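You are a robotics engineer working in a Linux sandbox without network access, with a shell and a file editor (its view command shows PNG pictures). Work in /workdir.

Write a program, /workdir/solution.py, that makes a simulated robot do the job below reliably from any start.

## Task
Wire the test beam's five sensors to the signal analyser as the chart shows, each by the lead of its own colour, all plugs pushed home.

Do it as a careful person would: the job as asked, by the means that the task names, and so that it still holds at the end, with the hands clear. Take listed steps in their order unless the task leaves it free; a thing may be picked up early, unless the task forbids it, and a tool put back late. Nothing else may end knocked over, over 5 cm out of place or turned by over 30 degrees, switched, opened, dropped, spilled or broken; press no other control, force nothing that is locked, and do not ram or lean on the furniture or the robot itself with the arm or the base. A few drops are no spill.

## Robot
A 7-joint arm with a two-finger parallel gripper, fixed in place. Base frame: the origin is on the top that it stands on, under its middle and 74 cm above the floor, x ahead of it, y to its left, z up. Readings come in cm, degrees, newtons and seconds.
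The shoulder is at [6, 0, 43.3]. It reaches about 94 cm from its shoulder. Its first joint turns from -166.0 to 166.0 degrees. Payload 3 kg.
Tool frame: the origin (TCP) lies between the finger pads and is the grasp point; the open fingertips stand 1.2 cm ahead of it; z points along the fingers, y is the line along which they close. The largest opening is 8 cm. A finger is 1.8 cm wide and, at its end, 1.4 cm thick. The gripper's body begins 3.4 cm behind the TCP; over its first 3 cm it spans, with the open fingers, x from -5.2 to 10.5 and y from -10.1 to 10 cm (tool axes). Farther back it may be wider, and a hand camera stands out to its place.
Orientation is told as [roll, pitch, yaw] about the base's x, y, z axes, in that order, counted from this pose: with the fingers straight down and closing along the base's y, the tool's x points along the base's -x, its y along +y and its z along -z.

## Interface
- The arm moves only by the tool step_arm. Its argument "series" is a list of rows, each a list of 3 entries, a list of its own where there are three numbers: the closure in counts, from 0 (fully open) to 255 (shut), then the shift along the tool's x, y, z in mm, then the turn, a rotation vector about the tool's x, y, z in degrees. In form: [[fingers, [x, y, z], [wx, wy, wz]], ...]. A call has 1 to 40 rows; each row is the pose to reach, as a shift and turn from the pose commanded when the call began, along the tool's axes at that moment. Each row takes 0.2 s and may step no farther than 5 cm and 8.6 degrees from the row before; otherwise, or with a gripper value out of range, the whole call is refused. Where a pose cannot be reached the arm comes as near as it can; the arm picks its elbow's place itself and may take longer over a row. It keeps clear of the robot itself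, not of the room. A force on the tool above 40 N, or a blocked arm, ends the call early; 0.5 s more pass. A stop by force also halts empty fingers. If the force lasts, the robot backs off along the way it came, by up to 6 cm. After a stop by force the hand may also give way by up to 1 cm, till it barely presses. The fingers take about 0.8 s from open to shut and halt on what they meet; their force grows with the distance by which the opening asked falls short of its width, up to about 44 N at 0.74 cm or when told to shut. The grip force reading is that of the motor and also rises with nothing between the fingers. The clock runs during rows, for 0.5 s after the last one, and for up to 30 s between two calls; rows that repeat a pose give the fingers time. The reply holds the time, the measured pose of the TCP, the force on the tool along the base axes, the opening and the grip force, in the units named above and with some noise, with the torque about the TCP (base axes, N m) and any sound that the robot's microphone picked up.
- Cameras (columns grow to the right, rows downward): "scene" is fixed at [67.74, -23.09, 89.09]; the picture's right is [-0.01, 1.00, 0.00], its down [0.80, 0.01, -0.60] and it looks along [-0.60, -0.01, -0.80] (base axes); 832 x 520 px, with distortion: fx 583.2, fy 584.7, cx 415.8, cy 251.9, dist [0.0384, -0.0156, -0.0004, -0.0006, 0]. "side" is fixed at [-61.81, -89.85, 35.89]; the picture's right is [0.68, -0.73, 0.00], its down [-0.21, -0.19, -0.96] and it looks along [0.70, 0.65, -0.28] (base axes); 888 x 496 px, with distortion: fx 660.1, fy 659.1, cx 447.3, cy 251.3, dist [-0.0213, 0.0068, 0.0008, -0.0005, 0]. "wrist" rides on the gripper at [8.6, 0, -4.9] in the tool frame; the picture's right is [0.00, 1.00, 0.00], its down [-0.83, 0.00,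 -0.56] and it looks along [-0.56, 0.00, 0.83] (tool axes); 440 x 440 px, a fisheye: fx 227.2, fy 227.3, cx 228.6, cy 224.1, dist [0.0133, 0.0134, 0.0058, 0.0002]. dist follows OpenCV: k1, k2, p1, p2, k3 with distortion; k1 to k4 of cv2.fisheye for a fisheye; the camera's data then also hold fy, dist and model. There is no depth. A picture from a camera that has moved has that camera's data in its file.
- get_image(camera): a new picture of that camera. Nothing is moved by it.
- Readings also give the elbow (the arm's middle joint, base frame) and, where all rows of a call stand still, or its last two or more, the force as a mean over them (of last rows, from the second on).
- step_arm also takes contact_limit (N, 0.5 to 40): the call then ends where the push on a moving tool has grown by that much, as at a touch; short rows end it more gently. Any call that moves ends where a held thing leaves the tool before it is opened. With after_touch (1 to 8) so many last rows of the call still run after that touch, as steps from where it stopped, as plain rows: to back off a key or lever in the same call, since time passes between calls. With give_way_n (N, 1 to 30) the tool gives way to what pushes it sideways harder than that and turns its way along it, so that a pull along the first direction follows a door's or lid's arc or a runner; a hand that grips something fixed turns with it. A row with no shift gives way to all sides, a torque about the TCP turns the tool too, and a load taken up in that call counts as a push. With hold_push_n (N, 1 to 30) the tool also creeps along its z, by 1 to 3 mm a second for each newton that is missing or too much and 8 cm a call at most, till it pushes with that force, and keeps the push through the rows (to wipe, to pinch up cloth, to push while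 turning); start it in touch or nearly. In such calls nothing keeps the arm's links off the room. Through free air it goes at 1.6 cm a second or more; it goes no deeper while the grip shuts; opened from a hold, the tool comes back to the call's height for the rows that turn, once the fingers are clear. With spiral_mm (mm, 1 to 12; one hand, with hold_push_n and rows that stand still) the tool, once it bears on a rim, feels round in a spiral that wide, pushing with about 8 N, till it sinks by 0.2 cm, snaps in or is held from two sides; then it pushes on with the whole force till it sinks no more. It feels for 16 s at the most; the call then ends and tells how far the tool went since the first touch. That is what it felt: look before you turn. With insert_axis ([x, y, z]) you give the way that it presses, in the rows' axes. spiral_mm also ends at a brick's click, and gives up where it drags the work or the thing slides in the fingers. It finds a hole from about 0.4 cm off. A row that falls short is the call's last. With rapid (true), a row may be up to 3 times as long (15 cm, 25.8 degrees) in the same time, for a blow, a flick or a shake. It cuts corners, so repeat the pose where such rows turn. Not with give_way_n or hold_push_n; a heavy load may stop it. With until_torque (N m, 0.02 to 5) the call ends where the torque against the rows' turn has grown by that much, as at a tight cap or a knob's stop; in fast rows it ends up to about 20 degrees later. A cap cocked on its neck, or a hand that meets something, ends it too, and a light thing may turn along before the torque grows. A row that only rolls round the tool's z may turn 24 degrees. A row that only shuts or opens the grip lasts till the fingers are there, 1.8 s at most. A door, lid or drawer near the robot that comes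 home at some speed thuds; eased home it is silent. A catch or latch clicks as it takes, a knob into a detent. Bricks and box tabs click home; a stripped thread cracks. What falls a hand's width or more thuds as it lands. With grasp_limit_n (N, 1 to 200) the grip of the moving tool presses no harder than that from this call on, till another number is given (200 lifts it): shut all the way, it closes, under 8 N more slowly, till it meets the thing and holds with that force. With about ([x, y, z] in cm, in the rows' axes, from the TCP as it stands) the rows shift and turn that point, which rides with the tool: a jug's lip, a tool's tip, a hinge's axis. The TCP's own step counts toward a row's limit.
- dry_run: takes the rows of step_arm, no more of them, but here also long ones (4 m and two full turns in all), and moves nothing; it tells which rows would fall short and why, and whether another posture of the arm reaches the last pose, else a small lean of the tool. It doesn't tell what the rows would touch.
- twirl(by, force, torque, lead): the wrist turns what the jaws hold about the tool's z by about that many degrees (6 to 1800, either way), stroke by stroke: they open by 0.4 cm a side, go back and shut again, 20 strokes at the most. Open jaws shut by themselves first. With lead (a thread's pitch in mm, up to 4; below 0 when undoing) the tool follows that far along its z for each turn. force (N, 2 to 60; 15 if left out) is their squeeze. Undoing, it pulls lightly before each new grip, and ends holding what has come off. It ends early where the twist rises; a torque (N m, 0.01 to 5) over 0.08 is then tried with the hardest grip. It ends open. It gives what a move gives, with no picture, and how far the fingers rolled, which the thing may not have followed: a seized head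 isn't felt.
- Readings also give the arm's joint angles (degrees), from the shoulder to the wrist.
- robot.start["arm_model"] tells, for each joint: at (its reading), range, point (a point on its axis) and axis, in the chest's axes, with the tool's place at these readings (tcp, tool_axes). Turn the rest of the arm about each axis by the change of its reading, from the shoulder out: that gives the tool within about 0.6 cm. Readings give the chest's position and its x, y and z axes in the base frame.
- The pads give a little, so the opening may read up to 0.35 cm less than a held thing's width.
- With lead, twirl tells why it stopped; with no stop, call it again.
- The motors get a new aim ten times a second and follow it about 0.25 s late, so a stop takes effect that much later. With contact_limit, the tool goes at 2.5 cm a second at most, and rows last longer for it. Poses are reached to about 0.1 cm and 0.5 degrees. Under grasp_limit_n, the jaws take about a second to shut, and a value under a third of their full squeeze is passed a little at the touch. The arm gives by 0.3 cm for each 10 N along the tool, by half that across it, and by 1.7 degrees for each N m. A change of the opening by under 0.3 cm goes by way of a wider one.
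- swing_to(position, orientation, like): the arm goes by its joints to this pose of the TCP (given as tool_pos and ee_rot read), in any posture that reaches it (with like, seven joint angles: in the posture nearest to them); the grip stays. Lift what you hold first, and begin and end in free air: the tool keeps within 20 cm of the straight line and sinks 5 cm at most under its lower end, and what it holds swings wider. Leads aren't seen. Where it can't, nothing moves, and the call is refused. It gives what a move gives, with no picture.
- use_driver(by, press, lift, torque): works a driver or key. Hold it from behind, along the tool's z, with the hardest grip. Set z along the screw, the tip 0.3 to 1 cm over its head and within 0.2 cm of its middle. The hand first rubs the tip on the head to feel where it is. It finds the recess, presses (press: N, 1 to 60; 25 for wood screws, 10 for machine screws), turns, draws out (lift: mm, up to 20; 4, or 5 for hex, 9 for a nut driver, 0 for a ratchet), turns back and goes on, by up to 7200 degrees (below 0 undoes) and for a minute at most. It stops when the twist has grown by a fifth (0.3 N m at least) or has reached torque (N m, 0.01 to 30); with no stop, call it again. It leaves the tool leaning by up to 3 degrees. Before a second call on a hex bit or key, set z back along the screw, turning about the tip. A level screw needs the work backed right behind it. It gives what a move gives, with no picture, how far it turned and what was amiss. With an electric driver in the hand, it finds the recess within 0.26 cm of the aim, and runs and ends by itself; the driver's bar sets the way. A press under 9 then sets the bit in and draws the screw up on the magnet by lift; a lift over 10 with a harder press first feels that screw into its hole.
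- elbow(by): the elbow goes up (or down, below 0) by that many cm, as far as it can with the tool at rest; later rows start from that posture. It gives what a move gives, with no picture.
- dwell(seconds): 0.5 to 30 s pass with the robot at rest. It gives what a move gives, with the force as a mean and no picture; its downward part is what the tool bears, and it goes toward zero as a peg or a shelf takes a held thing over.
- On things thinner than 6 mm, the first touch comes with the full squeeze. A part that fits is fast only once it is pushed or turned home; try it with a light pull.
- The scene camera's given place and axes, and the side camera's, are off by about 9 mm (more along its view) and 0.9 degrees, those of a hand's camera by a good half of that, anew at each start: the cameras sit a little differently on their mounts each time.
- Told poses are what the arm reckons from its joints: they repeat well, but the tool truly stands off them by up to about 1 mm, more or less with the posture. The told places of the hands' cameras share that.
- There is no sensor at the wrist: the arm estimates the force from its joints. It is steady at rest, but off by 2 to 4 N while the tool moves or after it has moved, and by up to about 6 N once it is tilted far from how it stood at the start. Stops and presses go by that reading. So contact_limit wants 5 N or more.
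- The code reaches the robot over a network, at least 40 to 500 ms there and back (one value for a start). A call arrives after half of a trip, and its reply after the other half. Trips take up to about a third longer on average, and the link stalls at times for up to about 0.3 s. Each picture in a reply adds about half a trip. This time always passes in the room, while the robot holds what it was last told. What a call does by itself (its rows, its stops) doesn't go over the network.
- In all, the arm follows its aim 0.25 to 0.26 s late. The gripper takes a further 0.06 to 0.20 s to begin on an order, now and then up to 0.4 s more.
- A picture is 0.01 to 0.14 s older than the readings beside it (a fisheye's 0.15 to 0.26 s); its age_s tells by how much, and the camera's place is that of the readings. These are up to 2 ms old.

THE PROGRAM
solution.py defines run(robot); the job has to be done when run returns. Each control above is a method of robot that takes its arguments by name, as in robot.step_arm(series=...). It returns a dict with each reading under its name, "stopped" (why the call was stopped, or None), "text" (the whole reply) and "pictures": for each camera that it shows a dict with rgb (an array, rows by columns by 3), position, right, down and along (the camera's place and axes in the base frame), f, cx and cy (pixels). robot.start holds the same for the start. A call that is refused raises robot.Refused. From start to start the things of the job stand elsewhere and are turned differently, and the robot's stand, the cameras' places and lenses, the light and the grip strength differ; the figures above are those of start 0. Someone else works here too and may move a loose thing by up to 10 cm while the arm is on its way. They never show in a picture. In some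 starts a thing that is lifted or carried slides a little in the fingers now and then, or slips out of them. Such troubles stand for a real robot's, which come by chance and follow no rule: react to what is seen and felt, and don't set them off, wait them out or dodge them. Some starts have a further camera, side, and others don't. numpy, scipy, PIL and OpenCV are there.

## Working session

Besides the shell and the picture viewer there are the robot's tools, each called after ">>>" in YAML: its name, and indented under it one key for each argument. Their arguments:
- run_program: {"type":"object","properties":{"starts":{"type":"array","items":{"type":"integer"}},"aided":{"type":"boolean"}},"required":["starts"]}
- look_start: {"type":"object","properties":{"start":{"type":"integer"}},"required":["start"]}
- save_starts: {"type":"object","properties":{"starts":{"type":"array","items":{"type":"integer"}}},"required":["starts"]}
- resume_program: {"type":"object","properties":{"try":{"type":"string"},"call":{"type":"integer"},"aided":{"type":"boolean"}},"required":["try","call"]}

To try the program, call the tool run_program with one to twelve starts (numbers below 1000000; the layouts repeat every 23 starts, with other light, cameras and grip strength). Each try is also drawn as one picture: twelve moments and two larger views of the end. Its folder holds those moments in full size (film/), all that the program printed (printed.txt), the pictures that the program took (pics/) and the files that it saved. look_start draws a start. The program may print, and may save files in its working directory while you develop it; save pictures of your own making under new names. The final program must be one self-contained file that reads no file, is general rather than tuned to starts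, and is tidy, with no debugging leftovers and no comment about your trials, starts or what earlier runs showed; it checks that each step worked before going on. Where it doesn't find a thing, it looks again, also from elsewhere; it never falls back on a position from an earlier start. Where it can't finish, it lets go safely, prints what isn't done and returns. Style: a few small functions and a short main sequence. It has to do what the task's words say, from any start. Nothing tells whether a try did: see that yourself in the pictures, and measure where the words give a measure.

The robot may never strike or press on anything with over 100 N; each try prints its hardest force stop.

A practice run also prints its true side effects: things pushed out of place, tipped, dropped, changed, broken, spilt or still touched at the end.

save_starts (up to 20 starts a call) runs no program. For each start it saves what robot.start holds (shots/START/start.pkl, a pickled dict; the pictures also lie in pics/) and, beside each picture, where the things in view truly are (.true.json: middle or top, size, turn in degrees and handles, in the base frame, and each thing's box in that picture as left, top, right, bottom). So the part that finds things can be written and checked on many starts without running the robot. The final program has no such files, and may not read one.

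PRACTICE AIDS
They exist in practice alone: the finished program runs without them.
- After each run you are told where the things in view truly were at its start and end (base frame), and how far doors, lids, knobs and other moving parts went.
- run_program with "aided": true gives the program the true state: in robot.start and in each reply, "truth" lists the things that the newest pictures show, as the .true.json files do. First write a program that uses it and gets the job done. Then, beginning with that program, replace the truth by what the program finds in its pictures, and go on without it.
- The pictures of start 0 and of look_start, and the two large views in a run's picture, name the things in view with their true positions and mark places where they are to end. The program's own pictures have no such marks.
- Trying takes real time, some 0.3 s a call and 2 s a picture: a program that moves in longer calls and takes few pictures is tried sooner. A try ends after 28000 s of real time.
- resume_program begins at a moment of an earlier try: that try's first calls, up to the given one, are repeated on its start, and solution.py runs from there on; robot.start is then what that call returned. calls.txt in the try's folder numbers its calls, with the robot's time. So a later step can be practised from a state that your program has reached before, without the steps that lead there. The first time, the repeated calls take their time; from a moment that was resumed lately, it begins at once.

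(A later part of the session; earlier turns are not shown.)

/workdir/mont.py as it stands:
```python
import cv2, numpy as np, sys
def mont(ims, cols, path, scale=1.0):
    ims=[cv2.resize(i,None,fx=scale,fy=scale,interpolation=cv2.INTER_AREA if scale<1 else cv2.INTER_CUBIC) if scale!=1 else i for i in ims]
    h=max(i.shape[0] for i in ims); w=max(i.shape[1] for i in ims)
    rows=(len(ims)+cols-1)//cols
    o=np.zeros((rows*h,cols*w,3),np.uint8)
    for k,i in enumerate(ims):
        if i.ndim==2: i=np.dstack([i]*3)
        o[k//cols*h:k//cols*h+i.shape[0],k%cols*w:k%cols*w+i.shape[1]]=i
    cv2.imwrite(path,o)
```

View /workdir/v/a.png

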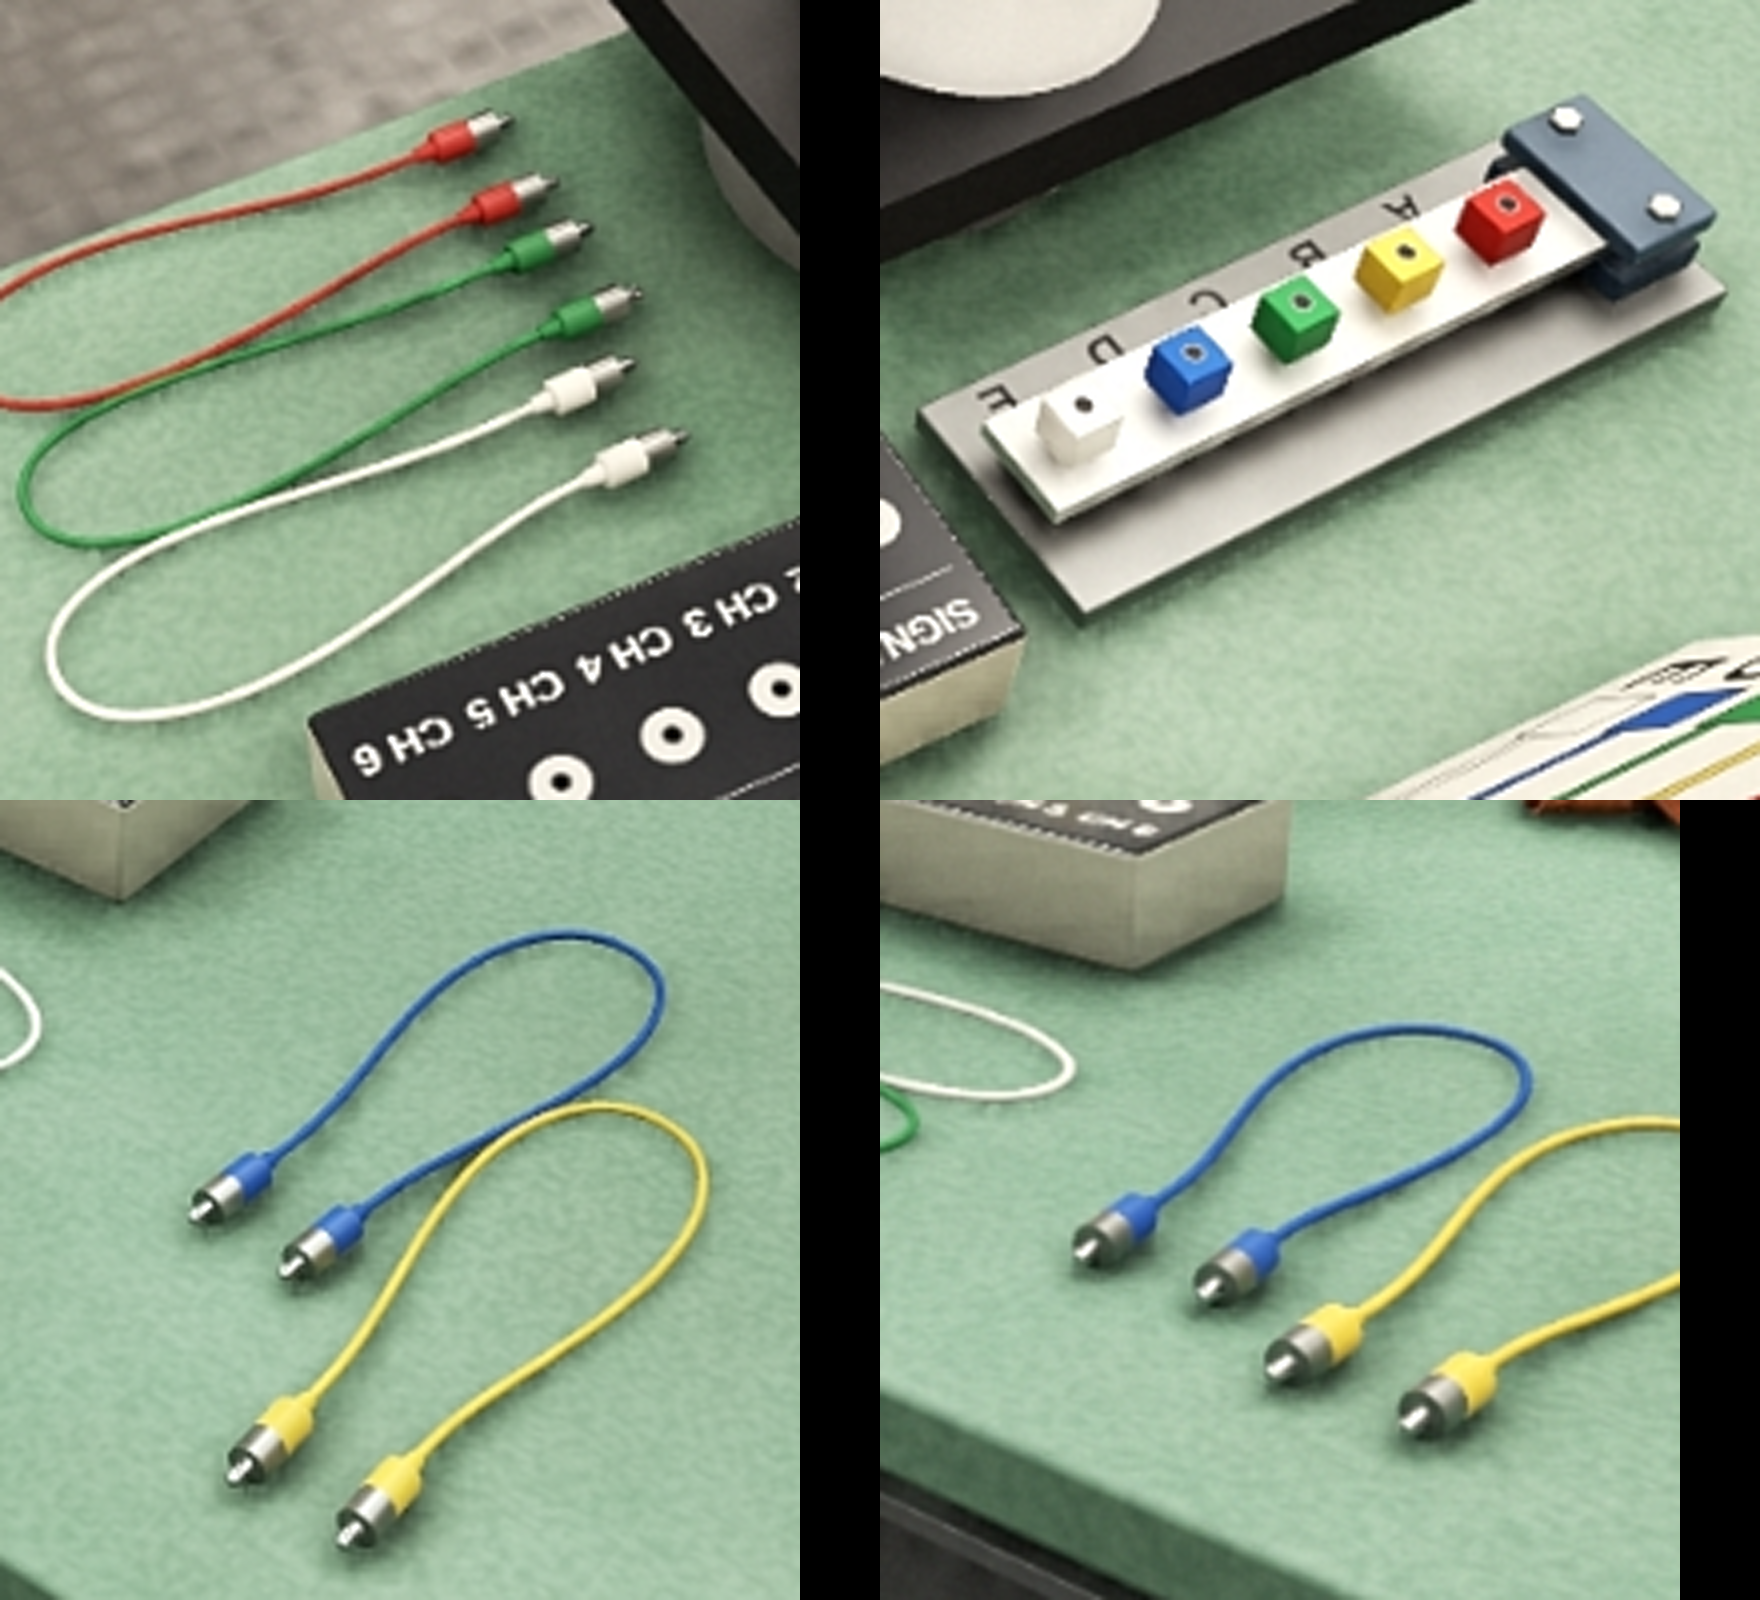

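```bash
cd /workdir; cat > base.py <<'E'
import numpy as np, cv2, pickle, time
from scipy.spatial.transform import Rotation as Rot
DOWN=np.diag([-1.,1.,-1.])
UP=np.array([0,0,1.])
def unit(v):
    v=np.asarray(v,float); return v/np.linalg.norm(v,axis=-1,keepdims=True)
def rot(v): return cv2.Rodrigues(np.asarray(v,float))[0]
def rotvec(R): return Rot.from_matrix(R).as_rotvec()
def pose_of(r):
    return np.array(r['tool_pos'],float), Rot.from_euler('xyz',r['ee_rot'],degrees=True).as_matrix()@DOWN
def euler_of(R): return Rot.from_matrix(R@DOWN).as_euler('xyz',degrees=True)
def frame(az,tilt):
    """tool x heads to azimuth az (deg); tilt>0 raises the camera side (fingers point towards az)."""
    a,t=np.radians([az,tilt]); h=np.array([np.cos(a),np.sin(a),0])
    z=np.sin(t)*h-np.cos(t)*UP; x=np.cos(t)*h+np.sin(t)*UP
    return np.column_stack([x,np.cross(z,x),z])
class Kin:
    def __init__(s,start):
        m=start['arm_model']; c=np.array(start['chest position'])
        s.at=np.radians(m['at']); s.lim=np.radians(m['range']); s.pt=np.array(m['point'])+c; s.ax=unit(m['axis'])
        s.tcp=np.array(m['tcp'])+c; s.R=np.array(m['tool_axes']).T
    def fk(s,q):
        R=np.eye(3); t=np.zeros(3); P=[];A=[]
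        for i in range(7):
            P.append(R@s.pt[i]+t); A.append(R@s.ax[i])
            Ri=rot(s.ax[i]*(q[i]-s.at[i]))
            t=t+R@(s.pt[i]-Ri@s.pt[i]); R=R@Ri
        return R@s.tcp+t,R@s.R,np.array(P),np.array(A)
    def ik(s,p,R,q,n=100):
        q=np.array(q,float)
        for _ in range(n):
            p0,R0,P,A=s.fk(q)
            e=np.r_[p-p0,30*rotvec(R@R0.T)]
            if np.linalg.norm(e)<.02: return q,True
            J=np.vstack([np.cross(A,p0-P).T,30*A.T])
            free=np.ones(7)
            for _ in range(3):
                Jf=J*free
                dq=Jf.T@np.linalg.solve(Jf@Jf.T+1*np.eye(6),e)
                hit=((q<=s.lim[:,0])&(dq<0))|((q>=s.lim[:,1])&(dq>0))
                if not hit.any(): break
                free[hit]=0
            dq*=min(1,.3/np.abs(dq).max())
            q=np.clip(q+dq,s.lim[:,0],s.lim[:,1])
        return q,False
def cam_of(pic):
    return np.array(pic['position'],float),np.column_stack([pic['right'],pic['down'],pic['along']])
def project(pic,X,cam=None):
    c,R=cam or cam_of(pic)
    Y=(np.asarray(X,float)-c)@R; d=pic['dist']
    if pic['model']=='fisheye':
        r=np.hypot(Y[...,0],Y[...,1])+1e-9; th=np.arctan2(r,Y[...,2]); t2=th*th
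        k=th*(1+t2*(d[0]+t2*(d[1]+t2*(d[2]+t2*d[3]))))/r
        x,y=Y[...,0]*k,Y[...,1]*k
    else:
        a,b=Y[...,0]/Y[...,2],Y[...,1]/Y[...,2]; r2=a*a+b*b; k=1+r2*(d[0]+r2*(d[1]+r2*d[4]))
        x=a*k+2*d[2]*a*b+d[3]*(r2+2*a*a); y=b*k+d[2]*(r2+2*b*b)+2*d[3]*a*b
    return np.stack([pic['f']*x+pic['cx'],pic['fy']*y+pic['cy']],-1)
def rays(pic,uv,cam=None):
    c,R=cam or cam_of(pic); uv=np.asarray(uv,float); d=pic['dist']
    x=(uv[...,0]-pic['cx'])/pic['f']; y=(uv[...,1]-pic['cy'])/pic['fy']; rd=np.hypot(x,y)+1e-9
    th=rd.copy()
    if pic['model']=='fisheye':
        for _ in range(8):
            t2=th*th; th=rd/(1+t2*(d[0]+t2*(d[1]+t2*(d[2]+t2*d[3]))))
        v=np.stack([np.sin(th)*x/rd,np.sin(th)*y/rd,np.cos(th)],-1)
    else:
        for _ in range(8):
            t2=th*th; th=rd/(1+t2*(d[0]+t2*(d[1]+t2*d[4])))
        v=unit(np.stack([th*x/rd,th*y/rd,np.ones_like(x)],-1))
    return v@R.T
def on_plane(pic,uv,z,cam=None):
    c,R=cam or cam_of(pic); v=rays(pic,uv,(c,R))
    return c+v*((z-c[2])/v[...,2])[...,None]
def ortho(pic,z,x0,x1,y0,y1,res,cam=None):
    X,Y=np.meshgrid(np.arange(x0,x1,res),np.arange(y0,y1,res),indexing='ij')
    uv=project(pic,np.stack([X,Y,np.full_like(X,z)],-1),cam).astype(np.float32)
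    return cv2.remap(pic['rgb'],uv[...,0],uv[...,1],cv2.INTER_CUBIC)
E
cat > t1.py <<'E'
from base import *
from mont import mont
ims=[]
for s,z in [(0,10),(0,5.2),(8,10),(8,5.2),(2,10),(2,5.2)]:
    d=pickle.load(open(f'shots/{s}/start.pkl','rb'))
    o=ortho(d['pictures']['scene'],z,-20,45,-45,30,.1)[...,::-1].copy()
    for x in range(-20,45,5): cv2.line(o,(0,(x+20)*10),(750,(x+20)*10),(0,255,255),1); cv2.putText(o,str(x),(0,(x+20)*10),0,.5,(0,0,255),1)
    for y in range(-45,30,5): cv2.line(o,((y+45)*10,0),((y+45)*10,650),(0,255,255),1); cv2.putText(o,str(y),((y+45)*10,12),0,.5,(0,0,255),1)
    ims.append(o)
mont(ims[:4],2,'v/a.png')
d=pickle.load(open(f'shots/0/start.pkl','rb')); K=Kin(d)
for s in range(1,5):
    e=pickle.load(open(f'shots/{s}/start.pkl','rb'))
    p,R,P,A=K.fk(np.radians(e['arm_model']['at'])); print(p,e['tool_pos'],euler_of(R))
p,R,P,A=K.fk(np.zeros(7)); print(p,R,P.round(2),A.round(2))
E
python3 t1.py
```

```text
[ 33.1753414  -37.59810382  28.92059012] [33.15, -37.59, 28.9] [0.00482426 0.01056658 0.00860666]
[ 14.93003259 -46.22692133  30.53333224] [14.91, -46.22, 30.52] [-0.0239628   0.02012336 -0.02609686]
[-18.40174557 -43.93670175  25.79321706] [-18.43, -43.92, 25.81] [ 0.01137622  0.00508187 -0.03421442]
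[ 23.50356566 -41.37150658  27.92073219] [23.5, -41.36, 27.93] [-0.00816467  0.01954802 -0.01785331]
[-2.77932171e+00 -1.19312836e-02  1.34001626e+02] [[ 1.00000036e+00  1.04337526e-04  2.79355915e-07]
 [-1.04157511e-04  1.00000049e+00  9.07684211e-06]
 [ 2.01589360e-07 -9.31687366e-06  1.00000022e+00]] [[ 6.010e+00 -1.000e-02  4.330e+01]
 [ 6.010e+00 -1.000e-02  4.330e+01]
 [ 6.010e+00 -1.000e-02  7.491e+01]
 [ 1.426e+01 -1.000e-02  7.490e+01]
 [ 6.010e+00 -1.000e-02  1.133e+02]
 [ 6.010e+00 -1.000e-02  1.133e+02]
 [-2.780e+00 -1.000e-02  1.240e+02]] [[ 0.  0.  1.]
 [ 0.  1.  0.]
 [ 0.  0.  1.]
 [ 0.  1. -0.]
 [ 0.  0.  1.]
 [ 0.  1. -0.]
 [ 0.  0.  1.]]
```

View /workdir/v/a.png

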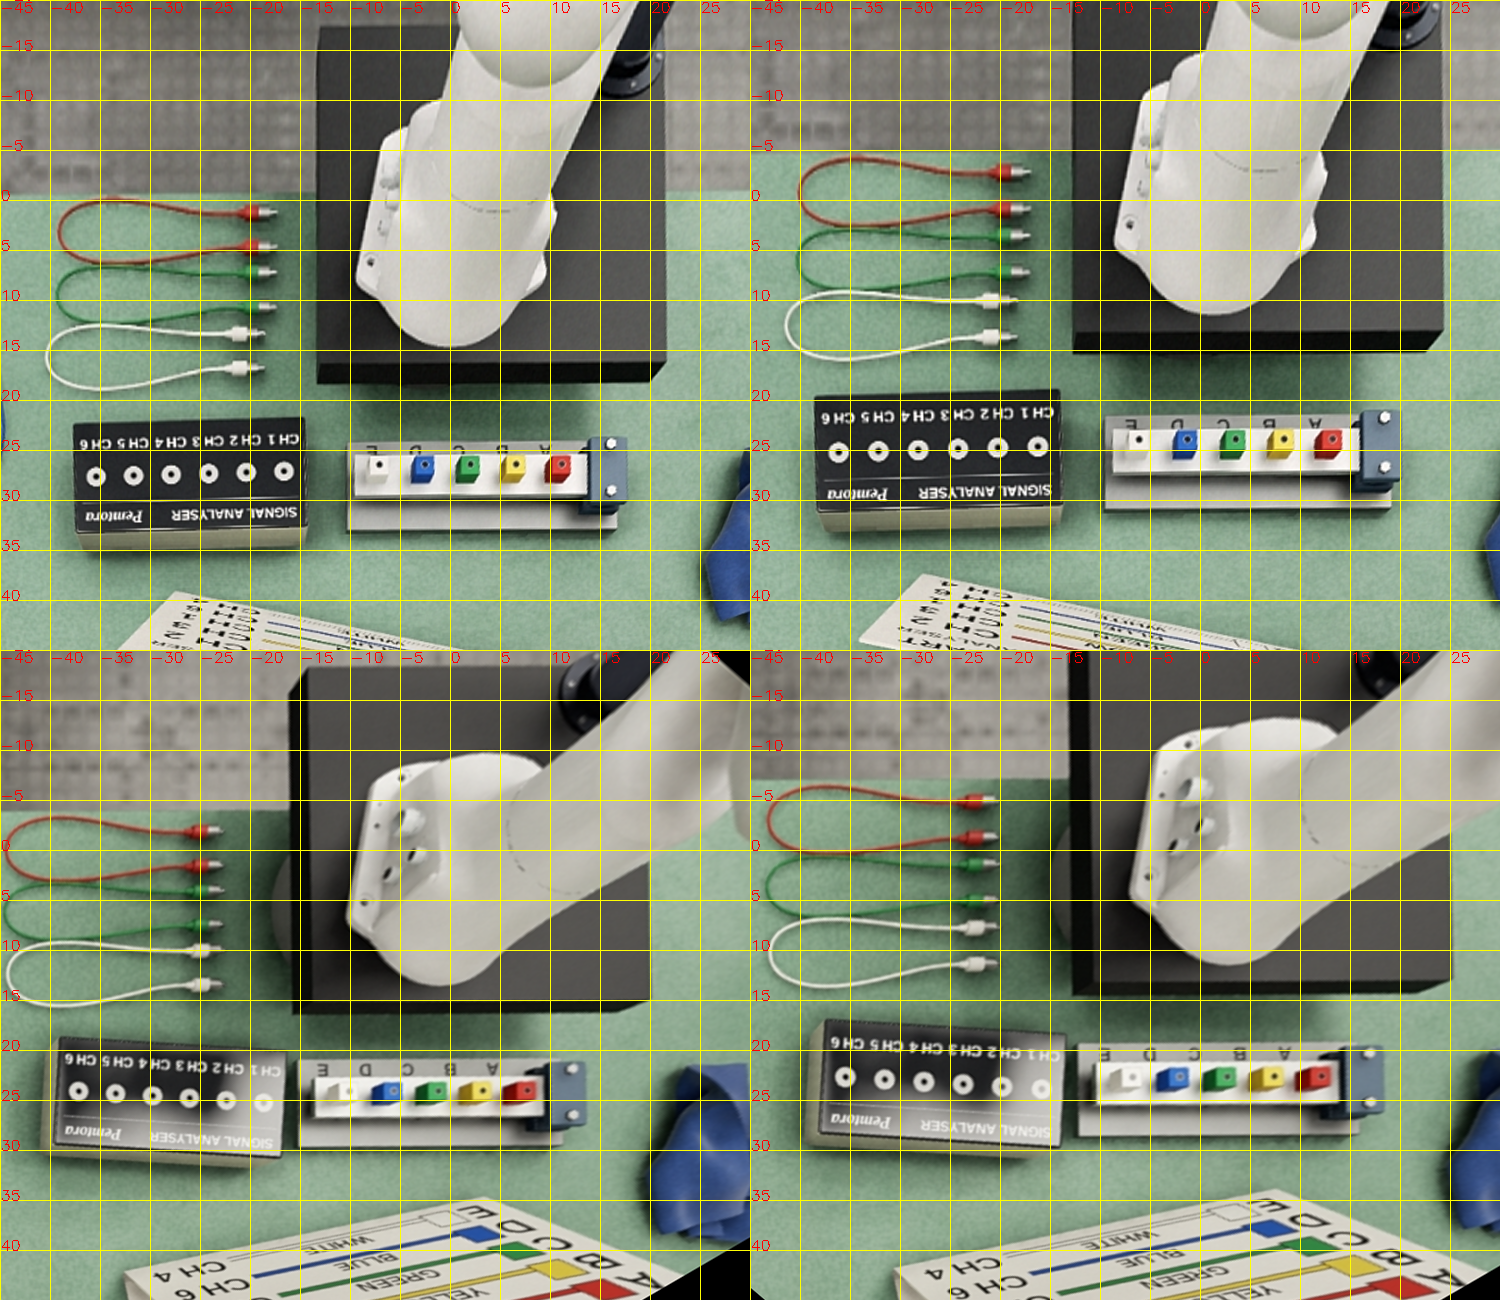

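```bash
cd /workdir; cat > arm0.py <<'E'
class Arm:
    def __init__(s,robot):
        s.robot=robot; s.r=robot.start; s.grip=0; s.kin=Kin(robot.start) if 'arm_model' in robot.start else None; s.log=[]
    @property
    def pose(s): return pose_of(s.r)
    @property
    def q(s): return np.radians(s.r['joint angles'])
    def go(s,p,R,step=3.,turn=7.,hold=1,**kw):
        while True:
            p0,R0=s.pose
            d=R0.T@(np.asarray(p,float)-p0); w=np.degrees(rotvec(R0.T@R))
            n=max(1,int(np.ceil(max(np.linalg.norm(d)/step,np.linalg.norm(w)/turn))))
            rows=[[s.grip,(10*d*k/n).tolist(),(w*k/n).tolist()] for k in range(1,n+1)]
            rows+=rows[-1:]*hold
            s.r=s.robot.step_arm(series=rows[:40],**kw)
            if len(rows)<=40 or s.r['stopped']: break
        p1,R1=s.pose
        print('go',np.round(p,1),'err',np.round(p1-p,2),np.degrees(np.linalg.norm(rotvec(R1.T@R))).round(1),'q',s.r['joint angles'],'F',s.r['force'],s.r['stopped'],'t',s.r['t'])
    def fingers(s,g,**kw):
        s.grip=g; s.r=s.robot.step_arm(series=[[g,[0,0,0],[0,0,0]]]*2,**kw); print('fingers',g,s.r['width'],s.r['grasp_force'])
    def pic(s,cam='wrist',tag=''):
        r=s.robot.get_image(camera=cam); p=dict(r['pictures'][cam]); p['tool']=s.pose; p['tag']=tag; p['cam']=cam; p['width']=s.r['width']; p['truth']=r.get('truth')
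        s.log.append(p); pickle.dump(s.log,open('log.pkl','wb')); return p
E
cat > e1.py <<'E'
def run(robot):
    a=Arm(robot)
    t=time.time()
    p=np.array([-22,-55,33.])
    a.go(p,frame(131,0)); print(a.r['text'],list(a.r),list(a.r['pictures']),time.time()-t)
    a.pic('side','profile'); a.pic('wrist')
    a.go(p,frame(221,0)); a.pic('side','front')
    a.fingers(200); a.pic('side','front closed'); a.pic('wrist','closed')
    a.fingers(255); a.pic('wrist','closed');a.fingers(150); a.pic('wrist','closed')
    a.fingers(0)
    a.go([5,-45,25],frame(180,0)); a.pic()
    a.go([0,-35,20],frame(90,20)); a.pic()
    a.go([0,-24,8],frame(90,45)); a.pic(); a.pic('side')
    a.go([10,-35,25],frame(130,0)); a.pic()
    a.go([28,-25,25],frame(150,0)); a.pic()
    a.go([30,-10,28],frame(170,0)); a.pic()
    a.go([30,3,25],frame(180,10)); a.pic(); a.pic('side')
    print(robot.dry_run(series=[[0,[0,0,100],[0,0,0]],[0,[0,0,150],[0,0,0]],[0,[100,0,150],[0,0,0]]]))
    print(time.time()-t)
E
cat base.py arm0.py e1.py > solution.py
```

```text
(no output)
```

>>> run_program:
  starts: [0]
  aided: true

```text
start 0: the program ran to its end; ended at 32 s after 30 calls; force stops 0; side effects: none; picture: runs/003_start0/film.png
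truly, at the start (base frame, cm): red lead middle [-7.1, -31.8, 0.3]; red plug middle [-8.8, -18.9, 0.7], turned 180.0 degrees; red plug middle [-4.8, -18.9, 0.7], turned 0.0 degrees; yellow lead middle [9.3, -60.9, 0.3]; yellow plug middle [-3.6, -62.9, 0.7], turned -90.0 degrees; yellow plug middle [-3.6, -58.9, 0.7], turned 90.0 degrees; green lead middle [0.0, -31.9, 0.3]; green plug middle [-2.0, -18.9, 0.7], turned 180.0 degrees; green plug middle [1.9, -18.9, 0.7], turned 0.0 degrees; blue lead middle [11.5, -51.8, 0.3]; blue plug middle [-1.1, -55.0, 0.7], turned -85.0 degrees; blue plug middle [-1.5, -51.0, 0.7], turned 96.0 degrees; white lead middle [7.1, -33.2, 0.3]; white plug middle [5.0, -20.2, 0.7], turned 180.0 degrees; white plug middle [8.9, -20.3, 0.7], turned 0.0 degrees
truly, at the end (base frame, cm): red lead middle [-7.1, -31.8, 0.3]; red plug middle [-8.8, -18.9, 0.7], turned 180.0 degrees; red plug middle [-4.8, -18.9, 0.7], turned 0.0 degrees; yellow lead middle [9.3, -60.9, 0.3]; yellow plug middle [-3.6, -62.9, 0.7], turned -90.0 degrees; yellow plug middle [-3.6, -58.9, 0.7], turned 90.0 degrees; green lead middle [0.0, -31.9, 0.3]; green plug middle [-2.0, -18.9, 0.7], turned 180.0 degrees; green plug middle [1.9, -18.9, 0.7], turned 0.0 degrees; blue lead middle [11.5, -51.8, 0.3]; blue plug middle [-1.1, -55.0, 0.7], turned -85.0 degrees; blue plug middle [-1.5, -51.0, 0.7], turned 96.0 degrees; white lead middle [7.1, -33.2, 0.3]; white plug middle [5.0, -20.2, 0.7], turned 180.0 degrees; white plug middle [8.9, -20.3, 0.7], turned 0.0 degrees; sensor test beam middle [22.5, 6.0, 2.8], turned -90.0 degrees
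 cm and 0.0 degrees; no clear posture reaches the last pose from here)", 'would fall short': "row 3 (row 3: the arm would meet the robot's body; short by 7.9 cm and 0.0 degrees; no clear posture reaches the last pose from here)", 'truth': [{'name': 'red lead', 'centre': [-7.1, -31.8, 0.3], 'corners': [[-9.4, -40.4, 0.2], [-5.1, -40.5, 0.2], [-4.8, -21.0, 0.7], [-8.8, -21.0, 0.7]], 'top_z': 0.7}, {'name': 'red plug', 'centre': [-8.8, -18.9, 0.7], 'size': [1.4, 1.4, 4.6], 'yaw': 180.0, 'tilt': 90, 'foot_top_z': [0.0, 1.4]}, {'name': 'red plug', 'centre': [-4.8, -18.9, 0.7], 'size': [1.4, 1.4, 4.6], 'yaw': 0.0, 'tilt': 90, 'foot_top_z': [0.0, 1.4]}, {'name': 'yellow lead', 'centre': [9.3, -60.9, 0.3], 'corners': [[-1.5, -62.9, 0.7], [17.9, -63.0, 0.2], [17.9, -58.8, 0.2], [-1.5, -58.9, 0.7]], 'top_z': 0.7}, {'name': 'yellow plug', 'centre': [-3.6, -62.9, 0.7], 'size': [1.4, 1.4, 4.6], 'yaw': -90.0, 'tilt': 90, 'foot_top_z': [0.0, 1.4]}, {'name': 'yellow plug', 'centre': [-3.6, -58.9, 0.7], 'size': [1.4, 1.4, 4.6], 'yaw': 90.0, 'tilt': 90, 'foot_top_z': [0.0, 1.4]}, {'name': 'green lead', 'centre': [0.0, -31.9, 0.3], 'corners': [[-1.8, -40.9, 0.2], [1.8, -40.9, 0.2], [1.9, -21.0, 0.7], [-2.0, -21.0, 0.7]], 'top_z': 0.7}, {'name': 'green plug', 'centre': [-2.0, -18.9, 0.7], 'size': [1.4, 1.4, 4.6], 'yaw': 180.0, 'tilt': 90, 'foot_top_z': [-0.1, 1.5]}, {'name': 'green plug', 'centre': [1.9, -18.9, 0.7], 'size': [1.4, 1.4, 4.6], 'yaw': 0.0, 'tilt': 90, 'foot_top_z': [0.0, 1.4]}, {'name': 'blue lead', 'centre': [11.5, -51.8, 0.3], 'corners': [[1.0, -54.8, 0.7], [20.2, -53.1, 0.2], [19.9, -48.9, 0.2], [0.6, -50.8, 0.7]], 'top_z': 0.7}, {'name': 'blue plug', 'centre': [-1.1, -55.0, 0.7], 'size': [1.4, 1.4, 4.6], 'yaw': -85.0, 'tilt': 90, 'foot_top_z': [0.0, 1.4]}, {'name': 'blue plug',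 'centre': [-1.5, -51.0, 0.7], 'size': [1.4, 1.4, 4.6], 'yaw': 96.0, 'tilt': 90, 'foot_top_z': [0.0, 1.4]}, {'name': 'white lead', 'centre': [7.1, -33.2, 0.3], 'corners': [[5.1, -41.8, 0.2], [9.3, -41.8, 0.2], [8.9, -22.3, 0.7], [5.0, -22.3, 0.7]], 'top_z': 0.7}, {'name': 'white plug', 'centre': [5.0, -20.2, 0.7], 'size': [1.4, 1.4, 4.6], 'yaw': 180.0, 'tilt': 90, 'foot_top_z': [0.0, 1.4]}, {'name': 'white plug', 'centre': [8.9, -20.3, 0.7], 'size': [1.4, 1.4, 4.6], 'yaw': 0.0, 'tilt': 90, 'foot_top_z': [0.0, 1.4]}, {'name': 'sensor test beam', 'centre': [22.5, 6.0, 2.8], 'size': [30.0, 10.0, 5.6], 'yaw': -90.0, 'tilt': 0, 'foot_top_z': [0.0, 5.6]}], 'pictures': {}}
46.928017139434814
```

```bash
cd /workdir; ls -R runs/003_start0 | head -80; cut -c1-400 runs/003_start0/printed.txt; cat runs/003_start0/calls.txt | cut -c1-150 | head -8
cat > v1.py <<'E'
from base import *
from mont import mont
import sys
L=pickle.load(open(sys.argv[1]+'/log.pkl','rb'))
mont([p['rgb'][...,::-1] for p in L if p['cam']=='wrist'],4,'v/a.png')
mont([p['rgb'][...,::-1] for p in L if p['cam']!='wrist'],2,'v/b.png')
E
python3 v1.py runs/003_start0
```

```text
runs/003_start0:
calls.txt
film
film.png
log.pkl
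pics
printed.txt
solution.py

runs/003_start0/film:
00_0s.png
01_6s.png
02_6s.png
03_11s.png
04_11s.png
05_20s.png
06_20s.png
07_25s.png
08_25s.png
09_32s.png
10_32s.png
11_32s.png

runs/003_start0/pics:
000_scene.json
000_scene.png
000_side.json
000_side.png
000_wrist.json
000_wrist.png
002_side.json
002_side.png
003_wrist.json
003_wrist.png
006_side.json
006_side.png
008_side.json
008_side.png
009_wrist.json
009_wrist.png
011_wrist.json
011_wrist.png
014_wrist.json
014_wrist.png
017_wrist.json
017_wrist.png
020_wrist.json
020_wrist.png
022_wrist.json
022_wrist.png
023_side.json
023_side.png
026_wrist.json
026_wrist.png
028_wrist.json
028_wrist.png
030_wrist.json
030_wrist.png
033_wrist.json
033_wrist.png
034_side.json
034_side.png
go [-22. -55.  33.] err [ 0.01 -0.07 -0.03] 0.2 q [-109.1, 18.2, -8.3, 110.0, 3.0, 52.0, -69.8] F [0.3, 0.4, 0.8] None t 2.4
t: 2.4
tool_pos: [-21.99, -55.07, 32.97]
ee_rot: [-0.1, 0.2, -49.1]
force: [0.3, 0.4, 0.8]
wrist_torque: [0.12, 0.13, -0.04]
width: 8.0
grasp_force: 0.0
joint angles: [-109.1, 18.2, -8.3, 110.0, 3.0, 52.0, -69.8]
elbow: [-0.89, -16.2, 70.79]
joints allow a turn about the tool's z of: [220.0, -140.0]
chest position: [0.01, -0.01, 43.3]
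chest axes: [[1.0, 0.0, 0.0], [0.0, 1.0, 0.0], [0.0, 0.0, 1.0]] ['stopped', 'text', 't', 'tool_pos', 'ee_rot', 'force', 'wrist_torque', 'width', 'grasp_force', 'joint angles', 'elbow', "joints allow a turn about the tool's z of", 'chest position', 'chest axes', 'truth', 'pictures'] [] 1.7421703338623047
go [-22. -55.  33.] err [0.02 0.1  0.  ] 0.5 q [-120.1, 17.8, 3.2, 110.1, -0.9, 52.2, -157.7] F [-0.1, -0.3, -2.5] None t 6.2
fingers 200 1.74 0.0
fingers 255 0.0 29.8
fingers 150 3.3 0.2
fingers 0 8.0 0.1
go [  5 -45  25] err [ 0.01 -0.03 -0.07] 0.4 q [-98.7, 2.4, 7.4, 147.1, -1.0, 30.1, -90.3] F [-0.8, 0.9, 0.1] None t 16.1
go [  0 -35  20] err [-0.04 -0.02  0.04] 0.4 q [-105.6, 5.1, 6.6, 150.5, -5.1, 44.7, -4.9] F [0.5, 2.1, -1.4] None t 19.9
go [  0 -24   8] err [ 0.01 -0.07 -0.02] 0.1 q [-102.2, 29.5, 1.6, 147.4, -11.0, 48.1, 0.3] F [0.0, 1.3, -2.4] None t 22.1
go [ 10 -35  25] err [-0.06  0.09  0.  ] 0.1 q [-95.1, -12.7, 13.0, 164.9, 6.1, 27.4, -37.8] F [-0.2, 1.3, 0.7] None t 25.1
go [ 28 -25  25] err [ 0.08 -0.04 -0.02] 0.1 q [-72.3, -17.0, 28.1, 167.6, 16.6, 28.5, -29.8] F [-0.8, -0.1, -0.9] None t 27.5
go [ 30 -10  28] err [-0.03 -0.06 -0.03] 0.2 q [-73.8, -73.2, 69.3, 173.8, 67.7, 75.4, -58.0] F [0.0, -0.7, -1.4] None t 29.8
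go [30  3 25] err [-0.04  0.11  0.07] 0.2 q [-53.0, -80.6, 79.5, 170.4, 71.4, 89.8, -42.9] F [-0.3, 0.2, 0.2] None t 31.9
{'stopped': None, 'text': "would fall short: row 3 (row 3: the arm would meet the robot's body; short by 7.9 cm and 0.0 degrees; no clear posture reaches the last pose from here)", 'would fall short': "row 3 (row 3: the arm would meet the robot's body; short by 7.9 cm and 0.0 degrees; no clear posture reaches the last pose from here)", 'truth': [{'name': 'red lead', 'centre': [-7.1, -31.8, 0.3], '
46.928017139434814
1 2.4 s step_arm
2 2.5 s get_image
3 2.8 s get_image
4 6.2 s step_arm
5 6.4 s get_image
6 8.1 s step_arm
7 8.2 s get_image
8 8.5 s get_image
```

View /workdir/v/a.png

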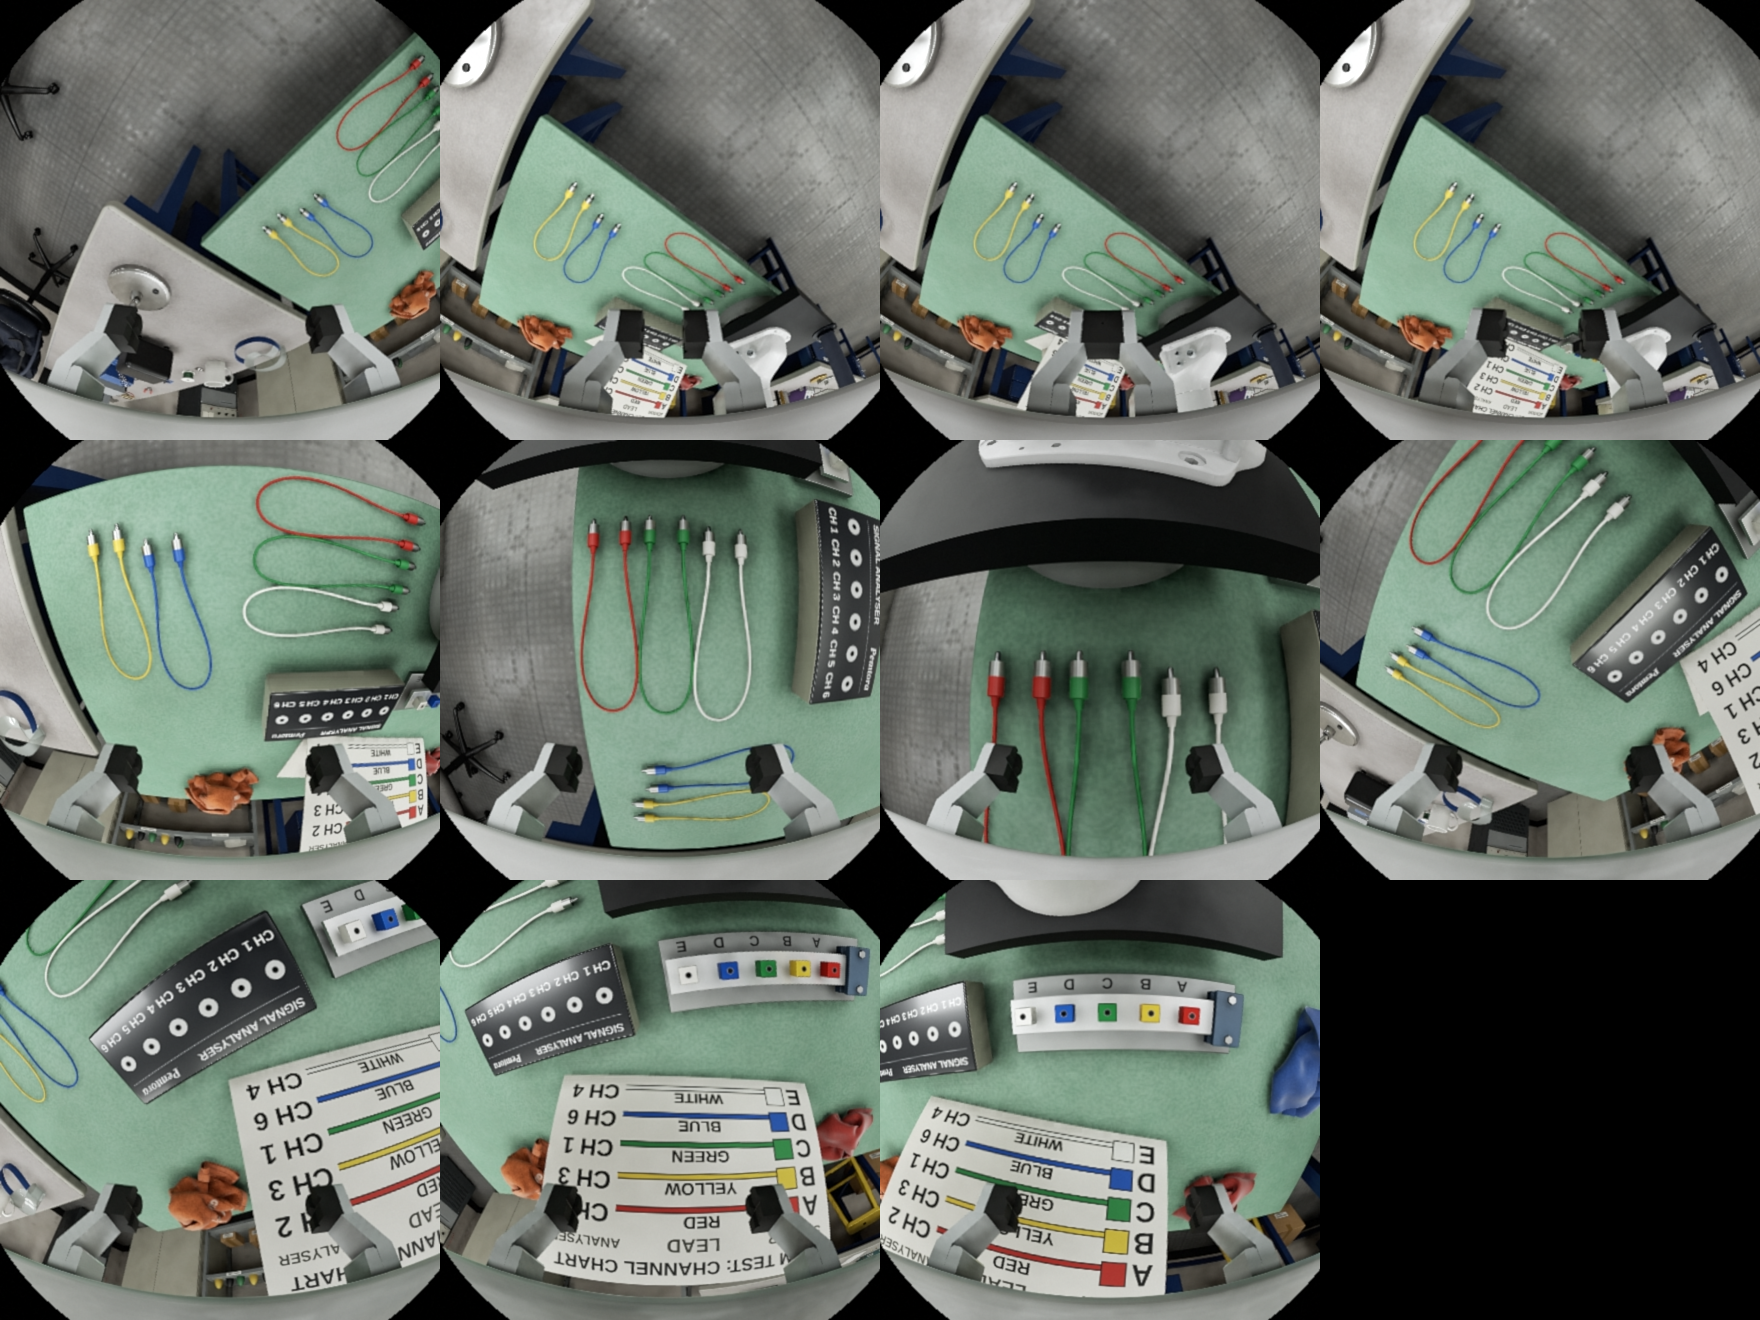

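View /workdir/v/b.png

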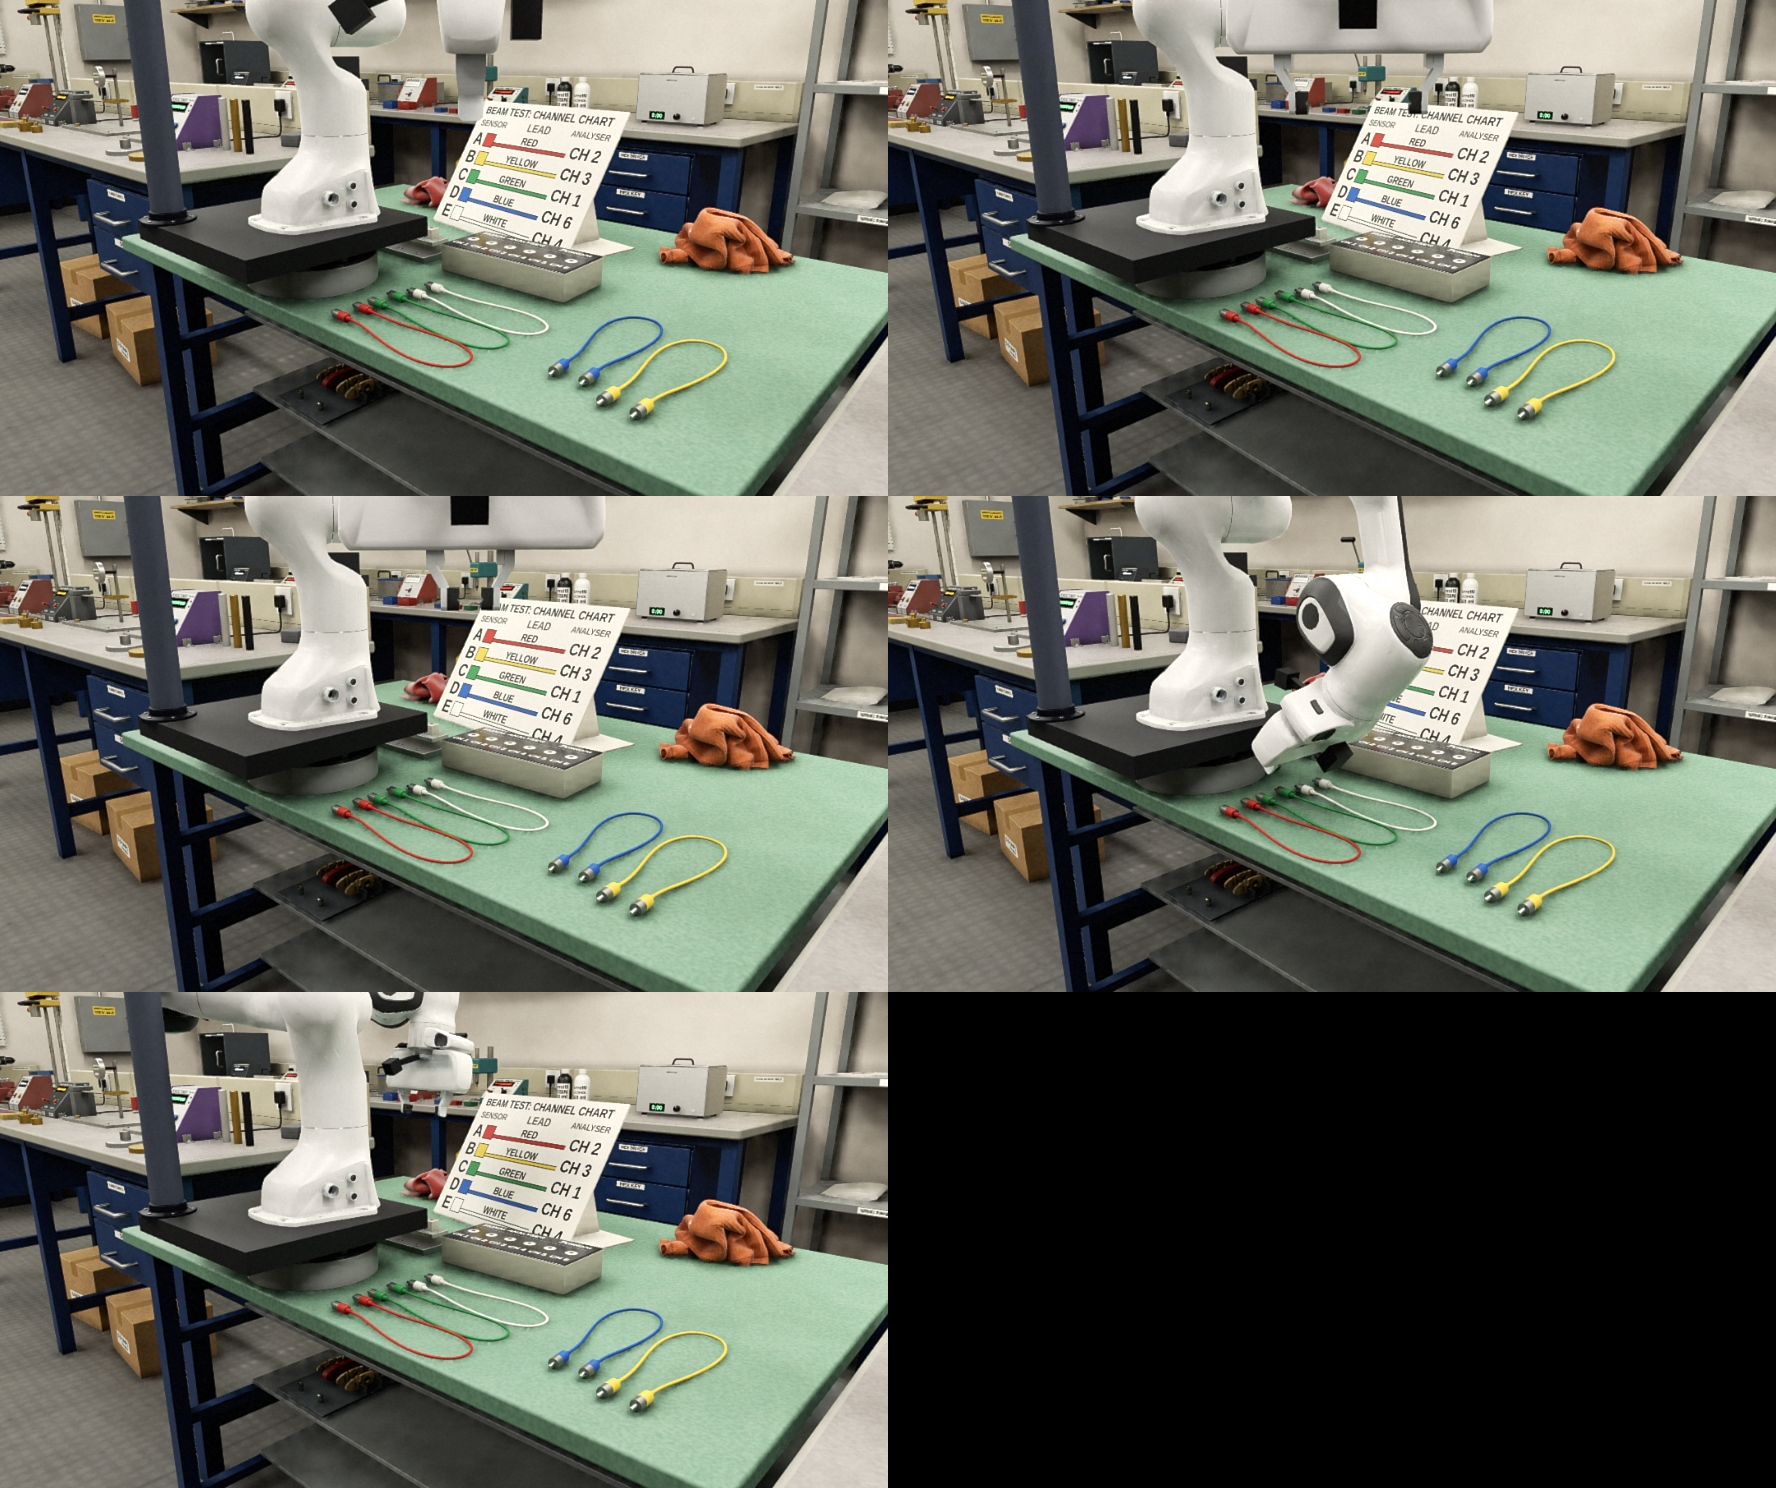

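```bash
cd /workdir; cat > e1.py <<'E'
def run(robot):
    a=Arm(robot)
    p=np.array([-22,-53,12.])
    a.go(p,frame(133,0)); a.fingers(210)
    a.pic('side','profile')
    a.go(p,frame(223,0)); a.pic('side','front')
    a.go(p,frame(313,0)); a.pic('side','front')
    a.go(p,frame(180,0));
    a.go(p,frame(43,0)); a.pic('side','front')
E
cat base.py arm0.py e1.py > solution.py
```

```text
(no output)
```

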